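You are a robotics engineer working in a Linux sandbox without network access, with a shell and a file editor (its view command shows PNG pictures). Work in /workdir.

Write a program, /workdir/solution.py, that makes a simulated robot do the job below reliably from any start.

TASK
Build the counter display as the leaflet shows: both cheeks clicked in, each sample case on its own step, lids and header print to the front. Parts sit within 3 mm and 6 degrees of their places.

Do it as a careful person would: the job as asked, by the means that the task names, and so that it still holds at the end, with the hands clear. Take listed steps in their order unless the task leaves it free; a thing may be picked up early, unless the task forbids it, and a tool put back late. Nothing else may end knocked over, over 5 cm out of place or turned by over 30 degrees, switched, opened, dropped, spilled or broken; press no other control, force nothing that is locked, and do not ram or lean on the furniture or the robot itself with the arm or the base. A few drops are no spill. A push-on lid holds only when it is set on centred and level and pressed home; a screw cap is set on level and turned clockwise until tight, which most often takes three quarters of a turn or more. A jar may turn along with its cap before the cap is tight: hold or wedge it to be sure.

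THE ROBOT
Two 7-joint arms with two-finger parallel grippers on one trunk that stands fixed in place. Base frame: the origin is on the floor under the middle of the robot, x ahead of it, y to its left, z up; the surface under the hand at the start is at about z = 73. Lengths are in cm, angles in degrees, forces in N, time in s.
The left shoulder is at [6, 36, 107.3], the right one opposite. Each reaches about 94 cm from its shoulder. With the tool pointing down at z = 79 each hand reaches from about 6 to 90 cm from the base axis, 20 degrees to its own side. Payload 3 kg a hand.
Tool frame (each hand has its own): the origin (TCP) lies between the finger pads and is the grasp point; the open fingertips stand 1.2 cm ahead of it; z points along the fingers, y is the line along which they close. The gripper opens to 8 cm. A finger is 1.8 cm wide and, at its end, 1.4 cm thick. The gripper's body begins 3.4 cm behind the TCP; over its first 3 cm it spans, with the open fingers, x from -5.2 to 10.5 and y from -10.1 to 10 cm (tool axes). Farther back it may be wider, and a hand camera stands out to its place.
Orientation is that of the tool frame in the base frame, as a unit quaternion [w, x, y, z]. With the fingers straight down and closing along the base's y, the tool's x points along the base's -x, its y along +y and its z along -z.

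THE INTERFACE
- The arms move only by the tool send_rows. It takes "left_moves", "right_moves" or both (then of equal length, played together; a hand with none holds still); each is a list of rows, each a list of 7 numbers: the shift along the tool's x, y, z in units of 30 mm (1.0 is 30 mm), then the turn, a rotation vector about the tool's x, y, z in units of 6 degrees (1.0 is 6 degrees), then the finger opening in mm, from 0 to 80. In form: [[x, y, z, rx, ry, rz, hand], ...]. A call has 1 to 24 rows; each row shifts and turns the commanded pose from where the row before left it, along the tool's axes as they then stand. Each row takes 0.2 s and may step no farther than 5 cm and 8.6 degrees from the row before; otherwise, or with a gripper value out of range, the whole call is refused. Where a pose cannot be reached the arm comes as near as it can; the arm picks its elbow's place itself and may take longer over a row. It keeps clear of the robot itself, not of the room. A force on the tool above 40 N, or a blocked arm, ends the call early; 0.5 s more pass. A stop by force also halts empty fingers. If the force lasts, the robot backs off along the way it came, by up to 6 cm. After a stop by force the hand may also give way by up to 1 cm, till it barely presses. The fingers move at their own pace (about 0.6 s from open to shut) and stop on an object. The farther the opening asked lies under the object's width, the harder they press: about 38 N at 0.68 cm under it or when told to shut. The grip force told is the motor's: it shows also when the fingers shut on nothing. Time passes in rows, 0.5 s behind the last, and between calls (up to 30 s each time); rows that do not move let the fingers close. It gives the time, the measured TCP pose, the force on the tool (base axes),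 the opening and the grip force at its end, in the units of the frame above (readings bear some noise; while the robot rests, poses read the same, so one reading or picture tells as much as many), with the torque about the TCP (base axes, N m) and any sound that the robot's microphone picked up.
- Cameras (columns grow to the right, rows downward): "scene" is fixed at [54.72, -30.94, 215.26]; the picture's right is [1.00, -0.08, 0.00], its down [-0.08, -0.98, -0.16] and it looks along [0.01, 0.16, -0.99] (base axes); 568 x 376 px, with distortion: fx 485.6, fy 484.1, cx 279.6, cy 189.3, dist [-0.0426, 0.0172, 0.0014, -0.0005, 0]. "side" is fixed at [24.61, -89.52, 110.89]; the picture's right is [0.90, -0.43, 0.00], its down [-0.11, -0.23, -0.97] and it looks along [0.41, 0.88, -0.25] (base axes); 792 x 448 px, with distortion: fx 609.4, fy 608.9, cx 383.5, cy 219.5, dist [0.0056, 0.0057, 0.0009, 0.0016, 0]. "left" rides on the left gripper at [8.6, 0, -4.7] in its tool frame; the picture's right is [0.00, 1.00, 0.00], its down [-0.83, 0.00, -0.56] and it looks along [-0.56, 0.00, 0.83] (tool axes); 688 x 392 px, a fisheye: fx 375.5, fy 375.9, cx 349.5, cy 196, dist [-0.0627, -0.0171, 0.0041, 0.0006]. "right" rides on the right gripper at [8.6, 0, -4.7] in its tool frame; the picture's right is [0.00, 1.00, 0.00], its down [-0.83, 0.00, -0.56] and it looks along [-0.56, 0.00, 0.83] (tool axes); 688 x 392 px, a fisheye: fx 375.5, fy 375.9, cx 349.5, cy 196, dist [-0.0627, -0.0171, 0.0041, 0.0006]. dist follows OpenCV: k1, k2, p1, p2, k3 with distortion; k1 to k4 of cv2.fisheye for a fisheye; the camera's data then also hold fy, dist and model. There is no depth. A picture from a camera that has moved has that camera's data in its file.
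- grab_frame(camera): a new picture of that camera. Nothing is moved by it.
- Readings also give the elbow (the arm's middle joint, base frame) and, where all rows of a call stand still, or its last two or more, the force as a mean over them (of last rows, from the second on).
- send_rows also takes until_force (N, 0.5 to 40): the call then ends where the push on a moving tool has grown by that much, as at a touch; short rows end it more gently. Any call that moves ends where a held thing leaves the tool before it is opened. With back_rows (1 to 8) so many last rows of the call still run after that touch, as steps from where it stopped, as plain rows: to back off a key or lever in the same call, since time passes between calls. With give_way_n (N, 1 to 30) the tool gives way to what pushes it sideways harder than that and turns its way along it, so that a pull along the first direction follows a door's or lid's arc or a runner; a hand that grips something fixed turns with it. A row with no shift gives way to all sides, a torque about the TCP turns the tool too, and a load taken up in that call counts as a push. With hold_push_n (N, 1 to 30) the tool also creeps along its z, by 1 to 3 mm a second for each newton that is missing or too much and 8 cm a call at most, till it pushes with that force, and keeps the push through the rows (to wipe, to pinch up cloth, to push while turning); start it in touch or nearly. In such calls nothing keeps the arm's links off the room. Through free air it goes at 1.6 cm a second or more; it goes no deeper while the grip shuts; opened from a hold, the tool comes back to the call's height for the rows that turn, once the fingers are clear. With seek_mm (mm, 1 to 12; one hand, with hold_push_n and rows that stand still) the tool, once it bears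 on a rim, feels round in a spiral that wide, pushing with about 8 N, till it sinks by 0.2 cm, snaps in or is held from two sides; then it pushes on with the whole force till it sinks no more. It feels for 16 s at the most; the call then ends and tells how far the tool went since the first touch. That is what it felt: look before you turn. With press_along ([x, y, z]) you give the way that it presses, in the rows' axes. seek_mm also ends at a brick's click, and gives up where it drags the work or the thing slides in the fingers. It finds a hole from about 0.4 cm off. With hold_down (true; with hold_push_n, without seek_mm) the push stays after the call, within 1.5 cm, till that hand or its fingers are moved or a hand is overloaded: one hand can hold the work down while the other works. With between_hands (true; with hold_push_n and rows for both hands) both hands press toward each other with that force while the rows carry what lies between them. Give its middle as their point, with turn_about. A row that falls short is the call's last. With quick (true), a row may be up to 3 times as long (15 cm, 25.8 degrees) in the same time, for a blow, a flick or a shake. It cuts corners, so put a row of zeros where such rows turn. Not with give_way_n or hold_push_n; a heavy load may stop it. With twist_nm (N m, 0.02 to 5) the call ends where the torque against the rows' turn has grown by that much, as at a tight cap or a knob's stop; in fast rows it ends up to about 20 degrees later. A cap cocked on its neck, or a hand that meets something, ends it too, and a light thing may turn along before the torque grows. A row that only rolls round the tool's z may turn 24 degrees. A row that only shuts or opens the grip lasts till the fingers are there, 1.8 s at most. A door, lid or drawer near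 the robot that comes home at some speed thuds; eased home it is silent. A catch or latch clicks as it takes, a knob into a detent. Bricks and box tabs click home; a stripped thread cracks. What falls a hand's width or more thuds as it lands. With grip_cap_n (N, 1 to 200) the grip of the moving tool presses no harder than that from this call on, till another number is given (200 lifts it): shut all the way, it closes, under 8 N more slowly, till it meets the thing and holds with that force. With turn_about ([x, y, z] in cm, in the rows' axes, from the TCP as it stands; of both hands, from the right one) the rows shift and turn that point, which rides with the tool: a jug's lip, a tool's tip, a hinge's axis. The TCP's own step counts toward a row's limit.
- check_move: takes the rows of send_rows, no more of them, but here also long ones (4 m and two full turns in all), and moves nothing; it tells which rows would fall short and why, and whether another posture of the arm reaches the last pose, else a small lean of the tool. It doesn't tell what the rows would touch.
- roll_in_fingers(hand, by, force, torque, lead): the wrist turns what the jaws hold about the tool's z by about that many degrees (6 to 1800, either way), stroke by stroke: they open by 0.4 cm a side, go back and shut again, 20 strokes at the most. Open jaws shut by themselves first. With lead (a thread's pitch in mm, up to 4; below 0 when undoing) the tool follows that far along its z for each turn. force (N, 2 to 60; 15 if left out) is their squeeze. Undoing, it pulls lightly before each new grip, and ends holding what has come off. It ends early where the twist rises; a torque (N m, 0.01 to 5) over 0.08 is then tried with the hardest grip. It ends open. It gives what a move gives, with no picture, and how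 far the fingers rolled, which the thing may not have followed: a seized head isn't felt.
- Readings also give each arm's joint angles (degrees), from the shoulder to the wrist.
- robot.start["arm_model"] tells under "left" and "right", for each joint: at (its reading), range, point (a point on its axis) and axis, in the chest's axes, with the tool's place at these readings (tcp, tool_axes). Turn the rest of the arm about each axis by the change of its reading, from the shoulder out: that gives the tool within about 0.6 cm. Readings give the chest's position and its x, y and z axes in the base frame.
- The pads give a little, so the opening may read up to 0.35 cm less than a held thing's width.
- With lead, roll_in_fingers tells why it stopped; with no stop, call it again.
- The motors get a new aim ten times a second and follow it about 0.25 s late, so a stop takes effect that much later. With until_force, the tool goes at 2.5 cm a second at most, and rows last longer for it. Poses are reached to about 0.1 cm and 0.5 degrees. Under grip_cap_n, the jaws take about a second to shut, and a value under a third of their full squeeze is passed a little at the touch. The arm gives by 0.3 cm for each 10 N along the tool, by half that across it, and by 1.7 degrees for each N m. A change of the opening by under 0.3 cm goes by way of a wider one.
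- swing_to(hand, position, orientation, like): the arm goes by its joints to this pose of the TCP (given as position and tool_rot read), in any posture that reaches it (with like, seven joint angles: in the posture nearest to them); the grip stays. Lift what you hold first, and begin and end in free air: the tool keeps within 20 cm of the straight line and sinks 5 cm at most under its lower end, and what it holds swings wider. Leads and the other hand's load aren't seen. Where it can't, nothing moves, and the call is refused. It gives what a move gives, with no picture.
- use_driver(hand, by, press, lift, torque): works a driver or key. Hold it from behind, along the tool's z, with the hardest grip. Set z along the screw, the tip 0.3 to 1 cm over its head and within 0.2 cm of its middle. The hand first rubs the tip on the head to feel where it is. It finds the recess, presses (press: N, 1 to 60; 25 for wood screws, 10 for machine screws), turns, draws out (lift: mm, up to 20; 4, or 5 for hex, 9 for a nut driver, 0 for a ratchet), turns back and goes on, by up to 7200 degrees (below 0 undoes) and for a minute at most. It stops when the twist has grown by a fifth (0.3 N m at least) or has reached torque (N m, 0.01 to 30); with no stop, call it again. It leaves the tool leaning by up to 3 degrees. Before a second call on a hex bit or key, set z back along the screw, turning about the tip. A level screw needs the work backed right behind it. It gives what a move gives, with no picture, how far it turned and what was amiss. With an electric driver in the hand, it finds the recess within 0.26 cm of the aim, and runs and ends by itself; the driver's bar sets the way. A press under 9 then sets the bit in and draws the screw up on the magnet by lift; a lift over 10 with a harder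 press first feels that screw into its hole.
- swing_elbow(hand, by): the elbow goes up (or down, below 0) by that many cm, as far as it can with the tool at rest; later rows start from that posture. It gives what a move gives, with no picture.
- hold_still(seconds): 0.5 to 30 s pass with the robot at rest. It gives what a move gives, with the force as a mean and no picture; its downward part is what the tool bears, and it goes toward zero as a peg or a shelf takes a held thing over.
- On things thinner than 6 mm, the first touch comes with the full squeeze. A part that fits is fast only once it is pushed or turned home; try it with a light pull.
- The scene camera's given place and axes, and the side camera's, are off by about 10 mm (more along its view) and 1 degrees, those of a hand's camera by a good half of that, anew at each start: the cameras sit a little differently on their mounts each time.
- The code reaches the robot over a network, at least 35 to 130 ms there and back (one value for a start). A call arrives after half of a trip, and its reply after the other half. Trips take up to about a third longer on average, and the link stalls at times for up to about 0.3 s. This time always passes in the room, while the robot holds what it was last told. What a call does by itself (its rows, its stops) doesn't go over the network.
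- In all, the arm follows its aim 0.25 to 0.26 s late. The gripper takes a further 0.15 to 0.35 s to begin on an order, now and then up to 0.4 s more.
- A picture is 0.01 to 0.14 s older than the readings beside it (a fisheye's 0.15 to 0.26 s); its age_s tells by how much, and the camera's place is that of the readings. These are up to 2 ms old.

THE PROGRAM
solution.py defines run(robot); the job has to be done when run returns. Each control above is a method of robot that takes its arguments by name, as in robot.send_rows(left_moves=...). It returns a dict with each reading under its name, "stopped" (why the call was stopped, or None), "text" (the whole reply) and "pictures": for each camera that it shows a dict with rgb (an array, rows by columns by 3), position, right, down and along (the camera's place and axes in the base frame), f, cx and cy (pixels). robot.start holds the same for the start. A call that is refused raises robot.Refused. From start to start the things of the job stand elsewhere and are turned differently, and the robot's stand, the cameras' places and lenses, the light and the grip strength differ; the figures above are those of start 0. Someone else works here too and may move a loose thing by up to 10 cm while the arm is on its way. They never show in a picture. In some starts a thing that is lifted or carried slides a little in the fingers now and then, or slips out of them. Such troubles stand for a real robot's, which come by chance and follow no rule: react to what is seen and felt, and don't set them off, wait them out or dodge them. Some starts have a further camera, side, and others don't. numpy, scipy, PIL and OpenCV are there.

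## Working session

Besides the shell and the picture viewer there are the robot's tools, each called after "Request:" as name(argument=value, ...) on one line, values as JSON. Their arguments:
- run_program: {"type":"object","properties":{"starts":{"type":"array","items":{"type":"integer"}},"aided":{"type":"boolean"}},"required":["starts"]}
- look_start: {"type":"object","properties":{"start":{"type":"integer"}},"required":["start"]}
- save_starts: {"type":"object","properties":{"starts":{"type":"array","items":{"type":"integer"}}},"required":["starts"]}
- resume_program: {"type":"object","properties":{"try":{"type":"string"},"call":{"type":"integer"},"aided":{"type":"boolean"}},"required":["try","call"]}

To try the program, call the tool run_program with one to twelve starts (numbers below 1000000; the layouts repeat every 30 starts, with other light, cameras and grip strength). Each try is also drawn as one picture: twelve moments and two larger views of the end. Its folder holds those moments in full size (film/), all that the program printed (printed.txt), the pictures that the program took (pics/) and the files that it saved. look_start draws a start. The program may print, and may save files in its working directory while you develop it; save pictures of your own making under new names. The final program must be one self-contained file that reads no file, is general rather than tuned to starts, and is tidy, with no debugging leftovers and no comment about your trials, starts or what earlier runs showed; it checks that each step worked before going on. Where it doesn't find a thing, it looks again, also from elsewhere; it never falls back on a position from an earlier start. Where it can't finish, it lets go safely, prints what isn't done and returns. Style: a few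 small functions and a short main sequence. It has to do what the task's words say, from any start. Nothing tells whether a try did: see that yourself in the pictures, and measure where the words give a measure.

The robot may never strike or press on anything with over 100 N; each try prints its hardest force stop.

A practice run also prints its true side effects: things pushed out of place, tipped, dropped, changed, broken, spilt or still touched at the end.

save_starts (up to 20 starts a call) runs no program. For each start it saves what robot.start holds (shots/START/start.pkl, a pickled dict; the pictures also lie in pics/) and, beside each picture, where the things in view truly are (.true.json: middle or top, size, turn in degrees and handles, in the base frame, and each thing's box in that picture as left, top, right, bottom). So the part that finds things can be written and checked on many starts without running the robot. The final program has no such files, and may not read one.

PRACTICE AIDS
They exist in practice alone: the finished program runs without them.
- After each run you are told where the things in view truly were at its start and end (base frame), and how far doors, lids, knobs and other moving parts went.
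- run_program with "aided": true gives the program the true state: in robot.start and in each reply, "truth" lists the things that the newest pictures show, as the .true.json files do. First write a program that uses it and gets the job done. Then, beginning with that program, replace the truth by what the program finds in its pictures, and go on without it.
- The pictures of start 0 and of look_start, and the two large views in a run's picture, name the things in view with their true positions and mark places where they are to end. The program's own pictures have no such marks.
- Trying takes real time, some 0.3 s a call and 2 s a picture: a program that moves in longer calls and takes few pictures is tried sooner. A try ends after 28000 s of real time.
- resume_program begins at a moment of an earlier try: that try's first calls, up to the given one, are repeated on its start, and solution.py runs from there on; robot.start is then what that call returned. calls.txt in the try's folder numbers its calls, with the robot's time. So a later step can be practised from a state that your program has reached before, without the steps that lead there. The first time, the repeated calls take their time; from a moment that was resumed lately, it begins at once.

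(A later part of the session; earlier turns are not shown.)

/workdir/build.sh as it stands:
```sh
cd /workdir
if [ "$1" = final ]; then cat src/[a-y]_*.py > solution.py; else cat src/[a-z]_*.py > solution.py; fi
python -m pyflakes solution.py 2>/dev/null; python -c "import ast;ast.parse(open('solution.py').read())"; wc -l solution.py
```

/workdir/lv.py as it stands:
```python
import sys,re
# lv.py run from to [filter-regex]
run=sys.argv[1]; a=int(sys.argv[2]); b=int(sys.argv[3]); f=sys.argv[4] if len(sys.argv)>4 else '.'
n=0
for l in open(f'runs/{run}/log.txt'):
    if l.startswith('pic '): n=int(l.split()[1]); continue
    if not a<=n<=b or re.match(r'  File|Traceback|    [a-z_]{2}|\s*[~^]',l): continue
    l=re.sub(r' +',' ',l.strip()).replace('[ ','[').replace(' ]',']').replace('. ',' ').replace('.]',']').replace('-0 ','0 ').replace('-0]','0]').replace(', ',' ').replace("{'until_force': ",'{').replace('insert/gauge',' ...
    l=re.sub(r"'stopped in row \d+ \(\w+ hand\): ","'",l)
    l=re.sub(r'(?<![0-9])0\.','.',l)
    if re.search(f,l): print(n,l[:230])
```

```bash
cd /workdir; cat src/g_rescue.py src/h_main.py src/z_dev.py
```

```text
# ---------------------------------------------------------------- a lip or case that has fallen over

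# The open fingers only just span a case: the near one pushes it along at its middle while the far one is
# let down behind it, and then both slide toward its end.  Push, depth, tilt and share of that slide:
WEDGE = ((-0.6, -2.5, 6, 0), (-0.6, 0.5, 6, 0), (1.5, 0.4, 5.5, 0), (2.3, 0.4, 0, 0), (2.7, 1.4, 0, 0), (2.65, 1.4, 0, 1))
LYING = (0.02, 0.3, 0.3, 2, 0.3, 0.3)
MEETING = (56, 0, 103)                             # where one hand passes a part to the other


def lies(part):
    return abs(part.pose[2, 0]) > {"lip": 0.26, "case": 0.75}.get(part.kind, 1)


def lying_frame(part):
    """A frame in the middle of a lying part: y along it, z out of a case's upper face or straight up."""
    middle = part.pose @ pose((0, 0, part.shape.middle[2]))
    return middle @ pose(rot=(0, 90 * np.sign(middle[2, 0]), 0)) if part.kind == "case" else upright(middle)


def facing_away(T):
    """That pose made upright, and turned round if it faces the robot."""
    return upright(T) @ turn(180 * (abs(heading(T)) > 90))


def obstacles(bench, part):
    return bench.rails + [other for other in bench.parts if other is not part]


def edge_grip(bench, arm, part, shift=np.eye(4)):
    """An opening and a way down by which a hand can take a lying part by its long edges, near one end; or None."""
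    frame, options = shift @ lying_frame(part), []
    sides = sorted((frame, frame @ turn(180)), key=lambda T: -arm.side * T[1, 1] + T[0, 1] / 2)
    if part.kind == "case":
        top = apply(inv(lying_frame(part)) @ part.pose, part.shape.points)[:, 2].max()
        for side, way in itertools.product(sides, (1, -1)):
            options.append((8.0, [side @ pose((way * (4 - push), 3.5 * slide, top - depth), (0, way * tilt, 0))
                                  @ tool((-way * 4.015, 0, 1.2), -90) for push, depth, tilt, slide in WEDGE]))
    else:
        width, drop = 3.8 * abs(part.pose[2, 0]), 1.9 * abs(part.pose[2, 2]) + 0.15
        for depth, side, lean, offset in itertools.product((0.8, 0.4, 0, -0.5), sides, (0, 20), (3.5, 4.2, 2.8, 5, 5.6)):
            T = side @ tool((0, offset, 0), -90, lean)
            tips = max(BOARD + 0.1, frame[2, 3] + offset * (side[:3, 1] @ part.pose[:3, 1]) * part.pose[2, 1] - drop - depth)
            options.append((round(width + 1.8, 1), [up(T, tips + rise - tip_height(T)) for rise in (3.5, 0)]))
    others = obstacles(bench, part)
    return next(((opening, path) for opening, path in options
                 if all(arm.reaches(T) and clearance(hand_shape(opening), T, others) > 0.1 for T in path[::-1])), None)


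def look_down(bench, arm, part):
    """Measures a lying part anew from above; a case that seems about flat on the board is taken to be so."""
    frame = lying_frame(part)
    if part.kind == "case" and frame[2, 2] > 0.99 and frame[2, 3] < BOARD + 2:
        part.put(up(upright(frame), BOARD + 1.25 - frame[2, 3]) @ inv(frame) @ part.pose)
    view = bench.look(arm, facing_away(frame), (0, 0, 1), 20, -90 * arm.side, -20)
    if track([view], bench.parts, part, LYING, (0, 2, 2, 9, 0, 0), (1, 0.2, 0.2, 3, 1, 1), 3) < 0.6:
        raise Trouble(f"the {part.name} is no longer where it was")
    return view


def read_upper_face(bench, part, view):
    """Turns the pose of a lying case to match its lid; if that is underneath, its ends have kept their sides."""
    if part.pose[:3, 1] @ (bench.board if part.origin is None else part.origin)[:3, 1] < 0:
        part.put(part.pose @ part.flip(0))
    if part.pose[2, 0] < 0:
        part.put(part.pose @ part.flip(1))
    lid_down = part.pose
    options = [(LETTERED + 0.3, lid_down)]
    for axis in (1, 2):
        part.put(lid_down @ part.flip(axis))
        fit([view], bench.parts, {part: LYING}, (4, 3, 2))
        options.append((print_contrast(view, part, bench.parts) or 0, part.pose))
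    part.put(max(options, key=lambda option: option[0])[1])
    fit([view], bench.parts, {part: LYING}, (4, 3, 2))


def draw_along(bench, arm, path):
    """Sets the fingertips on what lies under the first pose, and presses on it along the others."""
    arm.opening = 5.0
    bench.travel(arm, up(path[0], 1.5))
    if arm.lower(2.8, 3):
        arm.send([up(T, arm.aim[2, 3] - T[2, 3]) for T in path], hold_push_n=6)
        arm.aim = arm.pose
    arm.go(up(arm.aim, 3))


def drag(bench, arm, part):
    """Draws a lying part to the nearest spot at which it can be gripped."""
    frame, others = facing_away(lying_frame(part)), obstacles(bench, part)
    top = apply(inv(frame) @ part.pose, part.shape.points)[:, 2].max() + 0.15
    hands = [tool((aside, 0, top + 1.2)) for aside in (0, part.shape.size[2] / 6, -part.shape.size[2] / 6)]
    snug = min(0, clearance(part.shape, part.pose, others)) - 0.2
    for along, across in sorted(itertools.product(range(-14, 15, 2), range(-12, 13, 2)), key=lambda s: abs(s[0]) + abs(s[1])):
        corner, goal = frame @ pose((0, along, 0)), frame @ pose((across, along, 0))
        path, (x, y, _) = steps(frame, corner, 0.5) + steps(corner, goal, 0.5), apply(inv(bench.board), goal[:3, 3])
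        if (-15 < x < 14 and abs(y) < 40.5
                and all(clearance(part.shape, T @ inv(frame) @ part.pose, others) > snug for T in path[::-2])
                and all(edge_grip(bench, arm, part, pose(miss) @ goal @ inv(frame)) for miss in ((0.4, 0.4, 0), (-0.4, -0.4, 0)))):
            for hand in hands:
                if all(arm.reaches(T @ hand) and clearance(hand_shape(5.0), T @ hand, others) > 0.05 for T in path[::2]):
                    draw_along(bench, arm, [T @ hand for T in [frame] + path])
                    part.put(goal @ inv(frame) @ part.pose)
                    return
    raise Trouble(f"the {part.name} lies where the fingers cannot get at it")


def stand_up(bench, part):
    """Tips a case that leans on something back onto its bottom, by its highest edge."""
    high = np.sign(part.pose[2, 0]) * 1.25
    frame = upright(part.pose @ pose((-high, 0, 0)))
    start, end = facing_away(part.pose @ pose((high, 0, 8))), facing_away(frame @ pose((2 * high, 0, 8)))
    draw_along(bench, bench.arms[side_of(bench, part)], [T @ tool((0, 0, 1.2)) for T in [start] + steps(start, end, 0.2)])
    part.put(frame @ pose((high, 0, 0)))


def fetch(bench, part):
    """Takes up a lying lip or case by its long edges; a lip that only leans may be drawn upright by that."""
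    arm = bench.arms[side_of(bench, part)]
    view = look_down(bench, arm, part)
    if not edge_grip(bench, arm, part):
        drag(bench, arm, part)
        view = look_down(bench, arm, part)
    if part.kind == "case":
        read_upper_face(bench, part, view)
    frame, grip = lying_frame(part), edge_grip(bench, arm, part)
    if not grip:
        raise Trouble(f"the fingers find no room at the {part.name}")
    arm.opening, path = grip
    part.origin = part.pose
    bench.travel(arm, up(path[0], 0.6))
    arm.settle(path[0])
    for T in path[1:]:
        arm.feel(T, 10 if part.kind == "case" else 3, 0.12)
    arm.fingers(0)
    if arm.width < (7 if part.kind == "case" else 0.15):
        raise Trouble(f"the fingers missed the {part.name}")
    lie = inv(frame) @ part.pose if arm.width > 2 else pose((0, 0, -1.9 * abs(part.pose[2, 2])))
    part.put(frame @ pose((apply(inv(frame), arm.pose[:3, 3])[0], 0, 0)) @ lie, arm)
    if part.kind == "lip" and (inv(part.local)[1, 3] * arm.side < 0):
        part.local = part.local @ part.flip(2)
    arm.load, part.origin = part, part.pose


def meeting(giver, grip):
    """The pose of the giving hand at which both hands are equally far from an easy posture."""
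    easy = {side: pose(MEETING, (0, -25, 0)) @ tool((0, 0, 0), -90 * side) for side in (1, -1)}
    half = six(inv(easy[giver.side]) @ easy[-giver.side] @ inv(giver.load.local @ grip))[3:] / 2
    return easy[giver.side] @ pose(rot=half), norm(half)


def withdraw(bench, arm):
    """Draws an open hand off a part that the other one holds, and parks it."""
    arm.go(arm.aim @ pose((0, 0, -4.5)), 0.7)
    arm.go(arm.aim @ pose((12, 0, -2)))
    bench.park(arm)


def hand_over(bench, giver):
    """Passes a part that is held by its long edges to the other hand, which takes it by its top."""
    part, taker = giver.load, bench.arms[-giver.side]
    way, goal = HANDLING[part.kind], bench.foot.pose @ part.place

    def can_take(arm, grip, level, least):
        return (arm is taker and meeting(giver, grip)[1] < 60
                and clearance(hand_shape(way.gap + 1), giver.pose @ part.local @ grip, [giver]) > 1 + 3 * least)

    giver.go(up(giver.aim, 2), 0.7)
    grip = choose_grip(bench, part, goal, way.rim, can_take)[1]
    bench.park(taker)
    bench.travel(giver, meeting(giver, grip)[0])
    taker.opening, views = way.gap + 1, [giver.picture()]
    bench.travel(taker, part.pose @ grip @ pose((12, 0, -9)))
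    try:
        for _ in range(2):
            views.append(taker.picture())
            if track(views, bench.things(), part, ANYHOW, (1.5, 1.5, 0.3, 0, 12, 12), (0.15, 0.3, 0.3, 1, 3, 2), 3) < 0.5:
                raise Trouble(f"the {part.name} cannot be made out in the fingers")
            grip = choose_grip(bench, part, goal, way.rim, can_take)[1]
            taker.go(part.pose @ up(grip, way.tips[-1] + 3.5 - tip_height(grip)), 2)
        if taker.feel(part.pose @ grip, 4, 0.5):
            raise Trouble(f"the fingers met something at the {part.name}")
        take_hold(taker, part, grip)
    except Trouble:
        taker.fingers(way.gap + 1)
        withdraw(bench, taker)
        raise
    giver.load, part.origin = None, bench.board @ pose((-16, 14 * taker.side, 0))
    giver.fingers(min(8.0, giver.width + 1))
    withdraw(bench, giver)


# ---------------------------------------------------------------- the job

COLOURS = ("black", "red", "yellow", "green", "blue")          # the leaflet's order, from the front
PATIENCE = 4                                                   # how often the same trouble is put up with


def take(bench, part):
    """Gets a part into a hand; a lip that has fallen among the others is left for last."""
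    if part.base is None and part.kind == "lip" and lies(part):
        other = next((lip for lip in bench.parts if lip.kind == "lip" and lip.base is None and not lies(lip)), part)
        part.local, other.local, part.origin = other.local, part.local, other.origin
    if part.base is None and lies(part):
        fetch(bench, part)
        return
    if part.base is None and part.kind == "case" and abs(part.pose[2, 0]) > 0.3:
        stand_up(bench, part)
    if part.base is None and part.kind in ("case", "header"):
        keep_looking(read_face, bench, part)
    pick(bench, part, bench.foot.pose @ part.place, HANDLING[part.kind].rim)


def put_in(bench, part):
    """Takes a part from wherever it is to its place; tells whether it then sits right."""
    if not sits_right(bench, part):
        if not isinstance(part.base, Arm):
            take(bench, part)
        if part.base.width > part.shape.size[0] + 1.7:
            hand_over(bench, part.base)
        arm = part.base
        insert(bench, arm)
        let_go(arm, bench.foot)
        inspect(bench, arm, part)
    return sits_right(bench, part)


def put_back(bench, arm):
    """Sets the load down where it was taken from."""
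    goal = arm.load.origin @ inv(arm.load.local)
    bench.travel(arm, up(goal, 11))
    arm.feel(up(goal, -1), 5)
    let_go(arm)


def back_off(arm):
    """Opens an empty hand that may still be around something, and lifts it clear."""
    if not arm.load and arm.opening < 8:
        arm.fingers(max(arm.opening, 3.3))
        arm.go(up(arm.aim, 5), 2)


def look_again(bench, part):
    """Finds the foot and a part anew after a failed step: in the fingers, in its place or on the board."""
    over_place = part.base is not None or norm((part.pose - bench.foot.pose @ part.place)[:2, 3]) < 3
    if part.base is None and part.origin is not None:
        part.put(part.origin)
    for arm in bench.arms.values():
        back_off(arm)
    keep_looking(find_foot, bench)
    if isinstance(part.base, Arm):
        return
    side = side_of(bench, part)
    if over_place:
        with contextlib.suppress(Trouble):
            return inspect(bench, bench.arms[side], part)
        part.put(part.origin)
    keep_looking(relocate, bench, part)


def persist(step, bench, part):
    """Repeats a step on a part until it has worked; a grip with which it fails twice is given up."""
    lost, holders, troubles = False, [None], collections.Counter()
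    for _ in range(12):
        try:
            if lost:
                if isinstance(part.base, Arm) and holders[-2:] == [part.base] * 2:
                    put_back(bench, part.base)
                    holders.append(None)
                look_again(bench, part)
            if step(bench, part):
                return
            lost = False
        except Trouble as trouble:
            print(trouble)
            lost, holders = True, holders + [part.base]
            troubles[str(trouble)] += 1
            if troubles[str(trouble)] > PATIENCE:
                break
    raise Trouble(f"the {part.name} could not be put in")


def clear_hands(bench):
    """Sets down what a hand still holds, where it was taken from, and parks both hands."""
    for arm in bench.arms.values():
        with contextlib.suppress(Trouble):
            if arm.load:
                put_back(bench, arm)
        with contextlib.suppress(Trouble):
            back_off(arm)
            bench.park(arm)


def kit():
    """The parts with their places on the foot, in the leaflet's order."""
    cheeks = [Part(f"{name} cheek", cheek_shape(side), place=pose((0, side * 7, 0.6), (0, 0, 90)))
              for name, side in (("left", 1), ("right", -1))]
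    lips = [Part("white lip", LIP, place=pose((4 * step - 10, 0, 1.8 + 2 * step))) for step in range(5)]
    cases = [Part(f"{colour} case", CASE, place=pose((4 * step - 8, 0, 1.8 + 2 * step))) for step, colour in enumerate(COLOURS)]
    return cheeks, lips, cases, Part("header", HEADER, place=pose((10, 0, 9.8)))


def run(robot):
    bench = Bench(robot)
    cheeks, lips, cases, header = kit()
    parts = cheeks + lips + cases + [header]
    try:
        overview = keep_looking(survey_foot, bench, cheeks)
        keep_looking(survey_plates, bench, lips, header, overview)
        keep_looking(survey_cases, bench, cases)
        bench.rails = rails(bench.board, cheeks + lips + [header])
        for part in parts:
            if part is lips[0]:
                persist(slide_header, bench, header)
            persist(put_in, bench, part)
    except (Trouble, robot.Refused) as trouble:
        print(f"Stopped: {trouble}.  Not in place:", ", ".join(part.name for part in parts if not sits_right(bench, part)))
    clear_hands(bench)


# ---------------------------------------------------------------- DEV ONLY
import pickle, sys, traceback, time
np.set_printoptions(precision=2, suppress=True, linewidth=200)
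D = dict(n=0, truth={}, bench=None, log=[])
kind = lambda p: p.kind
def log(*a):
    D['log'].append(' '.join(str(x) for x in a)); open('log.txt', 'a').write(D['log'][-1] + '\n')
def caller():
    return '/'.join(f.name for f in traceback.extract_stack() if f.name in ('survey_foot','survey_plates','locate','relocate','survey_cases','hand_over','fetch','drag','stand_up','read_face','pick','gauge','inspect','slide_header','insert','look_again','clear_hands','enter','set_down'))
def state():
    b = D['bench']
    return [(p.name, p.pose, p.base.name if p.base is not None else None) for p in b.parts], {a.name: (a.pose, a.width, a.camera.local) for a in b.arms.values()}
def picture(self):
    self.read(self.robot.hold_still(seconds=0.5)); self.check_load()
    r = self.robot.grab_frame(camera=self.name)
    t = r.get('truth') or []
    t = t['things'] if isinstance(t, dict) else t
    D['last_truth'] = t
    D['n'] += 1
    pickle.dump(dict(pic=r['pictures'][self.name], hand=self.name, last={k: v for k, v in self.reply.items() if k not in ('pictures', 'truth')}, truth=t, state=state(), tag=caller()), open('p%03d.pkl' % D['n'], 'wb'))
    log('pic', D['n'], self.name, caller(), 't', self.reply['t'])
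    v = View(r['pictures'][self.name], self.camera, self.width); v.truth = t; v.n = D['n']
    return v
Arm.picture = picture
_send = Arm.send
def send(self, poses, **o):
    try:
        return _send(self, poses, **o)
    finally:
        logsend(self, poses, o)
def logsend(self, poses, o):
    q = self.reply
    extra = [l for l in q['text'].split('\n') if not l.startswith(('left_', 'right_', 'chest', 't:', 'stops so far', 'left joints', 'right joints'))]
    log('   ', self.name[0], caller(), len(poses), o or '', self.pose[:3, 3], 'e', np.r_[self.pose[:3, 3] - poses[-1][:3, 3], six(self.pose @ inv(poses[-1]))[3:]], 'F', q[self.name + '_ft_force'], q[self.name + '_ft_torque'], 'w', self.width, 't', q['t'], [e[:150].replace('the force on the tool changed by as much as was asked','touch').split('; the commanded')[0] for e in extra] or '')
Arm.send = send
def true_error(part, views):
    key = {'case': part.name.split()[0] + ' sample', 'foot': 'foot', 'lip': 'lip'}.get(kind(part), part.name)
    c = apply(part.pose, (0, 0, {'case': 4, 'foot': 4.9, 'lip': 1.9, 'header': 7.6, 'cheek': 7.8}[kind(part)]))
    if kind(part) == 'cheek': c = c + part.pose[:3, 0] * (-0.2 if 'left' in part.name else 0.2)
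    ts = [t for v in views for t in getattr(v, 'truth', []) if key in t['name']]
    if not ts: return None
    t = min(ts, key=lambda t: norm(c - t['centre']))
    return np.r_[c - t['centre'], (heading(part.pose) - t['yaw']) % 90 if 0 else (heading(part.pose) - t['yaw'] + 45) % 90 - 45, t['tilt']]
_fit = fit
def fit(views, parts, free, reaches=(6, 4, 2.5, 2)):
    before = {p: p.local for p in free}
    _fit(views, parts, free, reaches)
    for p in free:
        if isinstance(p, Part):
            log('  fit', caller(), p.name, [getattr(v,'n',0) for v in views], 'moved', six(inv(before[p]) @ p.local), 'err', true_error(p, views), 'sup', np.array([support([v], parts, p) for v in views]))
_search = search
def search(views, parts, part, *a):
    before = part.local
    _search(views, parts, part, *a)
    log('  search', part.name, 'moved', six(inv(before) @ part.local))
_track = track
def track(views, parts, part, *a):
    before = part.local
    r = _track(views, parts, part, *a)
    log('TRACK', caller(), part.name, 'moved', six(inv(before) @ part.local), 'err', true_error(part, views), 'sup %.2f' % r)
    return r
_print = print
def print(*a):
    _print(*a, '| pic', D['n']); log('PRINT', *a)
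_choose = choose_grip
def choose_grip(bench, part, *a, **k):
    log('WANT', part.name, six(inv(bench.board) @ part.pose))
    t0 = time.process_time()
    arm, grip = _choose(bench, part, *a, **k)
    log('GRIP', part.name, arm.name, grip[:3, 3], 'tips %.2f' % tip_height(grip), 'lean', round(math.degrees(math.acos(min(1, -grip[2, 2])))), 'cpu %.1f' % (time.process_time() - t0))
    return arm, grip
_pc = print_contrast
def print_contrast(view, part, parts):
    r = _pc(view, part, parts); log('  contrast', part.name, r); return r
_cf = check_found
def check_found(views, parts, sought, *a):
    log('FOUND', [(p.name, round(support(views, parts, p), 2)) for p in sought]); _cf(views, parts, sought, *a)
_init = Bench.__init__
def init(self, robot):
    _init(self, robot); D['bench'] = self
Bench.__init__ = init
_re = Arm.raise_elbow
def raise_elbow(self):
    j, T = self.reply[self.name + '_joint angles'], self.pose
    _re(self)
    if self.reply[self.name + '_joint angles'] is not j: log('ELBOW', self.name, np.array(j), np.array(self.reply[self.name + '_joint angles']), six(inv(T) @ self.pose))
Arm.raise_elbow = raise_elbow
def verdict():
    r = D['bench'].arms[1].robot.grab_frame(camera='scene'); t = r.get('truth') or []
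    t = t['things'] if isinstance(t, dict) else t
    pickle.dump(t, open('end.pkl', 'wb'))
_run = run
def run(robot):
    try:
        _run(robot)
    except Exception as e:
        log(traceback.format_exc()); print('EXC', repr(e), caller(), D['n'])
    verdict()
    print('t', D['bench'].arms[1].reply['t'], 'pics', D['n'], 'cpu %.0f' % time.process_time())
```

```bash
cd /workdir; cp -r src old/src022; sh build.sh; cat vd.py; cat f.sh; cat ep.py | head -40; nproc
```

```text
1541 solution.py
# verdict from the truth at the end of aided runs
import pickle,glob,sys,os,numpy as np,re
for run in sorted(sum((glob.glob('runs/'+g) for g in sys.argv[1:]),[]),key=lambda r:[int(x) for x in re.findall(r'\d+',r)]):
    T={}
    ts=[t for f in sorted(glob.glob(run+'/p[0-9]*.pkl'))[-6:] for t in pickle.load(open(f,'rb'))['truth'] if 'lip' not in t['name']]
    end=pickle.load(open(run+'/end.pkl','rb')) if os.path.exists(run+'/end.pkl') else []
    for t in ts+end: T[t['name']]=t
    f=T['stepped display foot']; c0=np.array(f['centre'])-(0,0,4.9); yaw=np.radians((f['yaw']+45)%90-45)
    lips=np.array([t['centre'] for t in end if 'lip' in t['name'] and abs(t['centre'][1]-c0[1])<1.5]).reshape(-1,3)
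    if len(lips)>3:
        P=np.vstack([lips,f['centre']]); k=np.polyfit(P[:,0]-c0[0],P[:,1],1); yaw=np.clip(k[0],yaw-.009,yaw+.009); c0[1]=np.mean(P[:,1]-yaw*(P[:,0]-c0[0]))
    R=np.array([[np.cos(yaw),np.sin(yaw),0],[-np.sin(yaw),np.cos(yaw),0],[0,0,1]]); out=[]
    want={f'{c} sample case':(4*i-8,0,5.8+2*i) for i,c in enumerate('black red yellow green blue'.split())}
    want.update({'header card':(10,0,17.4),'left cheek':(0,6.8,8.4),'right cheek':(0,-6.8,8.4)})
    for k,w in want.items():
        if k not in T: out.append(k[:3]+'?'); continue
        e=R@(T[k]['centre']-c0)-w; dy=(T[k]['yaw']-f['yaw']+180)%360-180
        if 'case' in k or abs(e).max()>.25: out.append(f"{k[:3]} {e[0]:.2f},{e[1]:.2f}"+(f" z{e[2]:.1f}" if abs(e[2])>.15 else '')+(f" YAW{dy:.0f}" if abs(dy)>3 and 'cheek' not in k else '')+(f" TILT{T[k]['tilt']}" if T[k]['tilt']>2 else '')+('!!' if np.linalg.norm(e)>.28 else ''))
    print(os.path.basename(run),f"foot {f['centre'][:2]} {f['yaw']:.0f} lips {len(lips)} dz {np.abs((lips[:,2]-74.2-3.7+.1)%2-.1).max() if len(lips) else 0:.1f} |",'  '.join(out))
f () 
{ 
    python lv.py $1 $2 $3 '^(r|l) |PRINT|GRIP|TRACK|FOUND' | sed -E 's/ e \[[^]]*\]//; s/\] \[[^]]*\] w/] w/' | cut -c1-${4:-150}
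}
g () 
{ 
    python lv.py $1 $2 $3 "$4" | sed -E 's/ e \[[^]]*\]//; s/\] \[[^]]*\] w/] w/; s/ t [0-9.]+//' | cut -c1-${5:-130}
}
# episodes after each slip-out: true and believed poses, messages
from show import *
import re,itertools
def rel(F,t): return np.r_[apply(inv(F),t['centre']),t['yaw'],t['tilt']].round(1).tolist()
for run in sorted(sum((glob.glob('runs/'+g) for g in sys.argv[1:]),[])):
    run=run[5:]; print('==',run); n=0; msgs=[]; F=load(run,17)[1][0].pose
    def flush():
        for k,g in itertools.groupby(msgs[:14],key=lambda m:m[1]):
            g=list(g); print('     ',g[0][0],k[:110],'x%d'%len(g) if len(g)>1 else '')
        msgs.clear()
    name=None; need=0
    for l in open(f'runs/{run}/log.txt'):
        if l.startswith('pic '):
            n=int(l.split()[1]); tag=l.split()[3]
            if tag.split('/')[0] in('fetch','hand_over') and (not msgs or msgs[-1][1]!=tag): msgs.append((n,tag))
        if l.startswith('PRINT'):
            m=re.match(r'PRINT the (.*) slipped out',l)
            if m: flush(); name=m[1]; need=1; print(n,name,'slipped')
            elif not l.startswith('PRINT t '): msgs.append((n,l[6:].strip()))
        if l.startswith('FOUND') and need:
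            need=0; T=[t for k in range(n-4,n+1) for t in load(run,k)[0].truth]
            key=name.split()[0]+' sample' if 'case' in name else 'lip' if 'lip' in name else name
            S={tuple(rel(F,t)) for t in T if key in t['name'] or ('sample' in key and 'sample' in t['name'] and t['tilt']>3)}
            if key=='lip': S={s for s in S if s[4]>1 or 2<abs(s[1])<26}
            print('   true',*S,'|',l[6:].strip().replace("'",''))
            if os.path.exists(f'runs/{run}/p{n+1:03d}.pkl'):
                for p in load(run,n+1)[1]:
                    if p.name==name and p.base is None and (key!='lip' or p.pose[2,2]<.999 or apply(inv(F),p.pose[:3,3])[1]<26):
                        print('   seen',apply(inv(F)@p.pose,(0,0,p.shape.middle[2])).round(1).tolist(),round(heading(p.pose)),round(math.degrees(math.acos(min(1,p.pose[2,2])))))
    flush()
2
```

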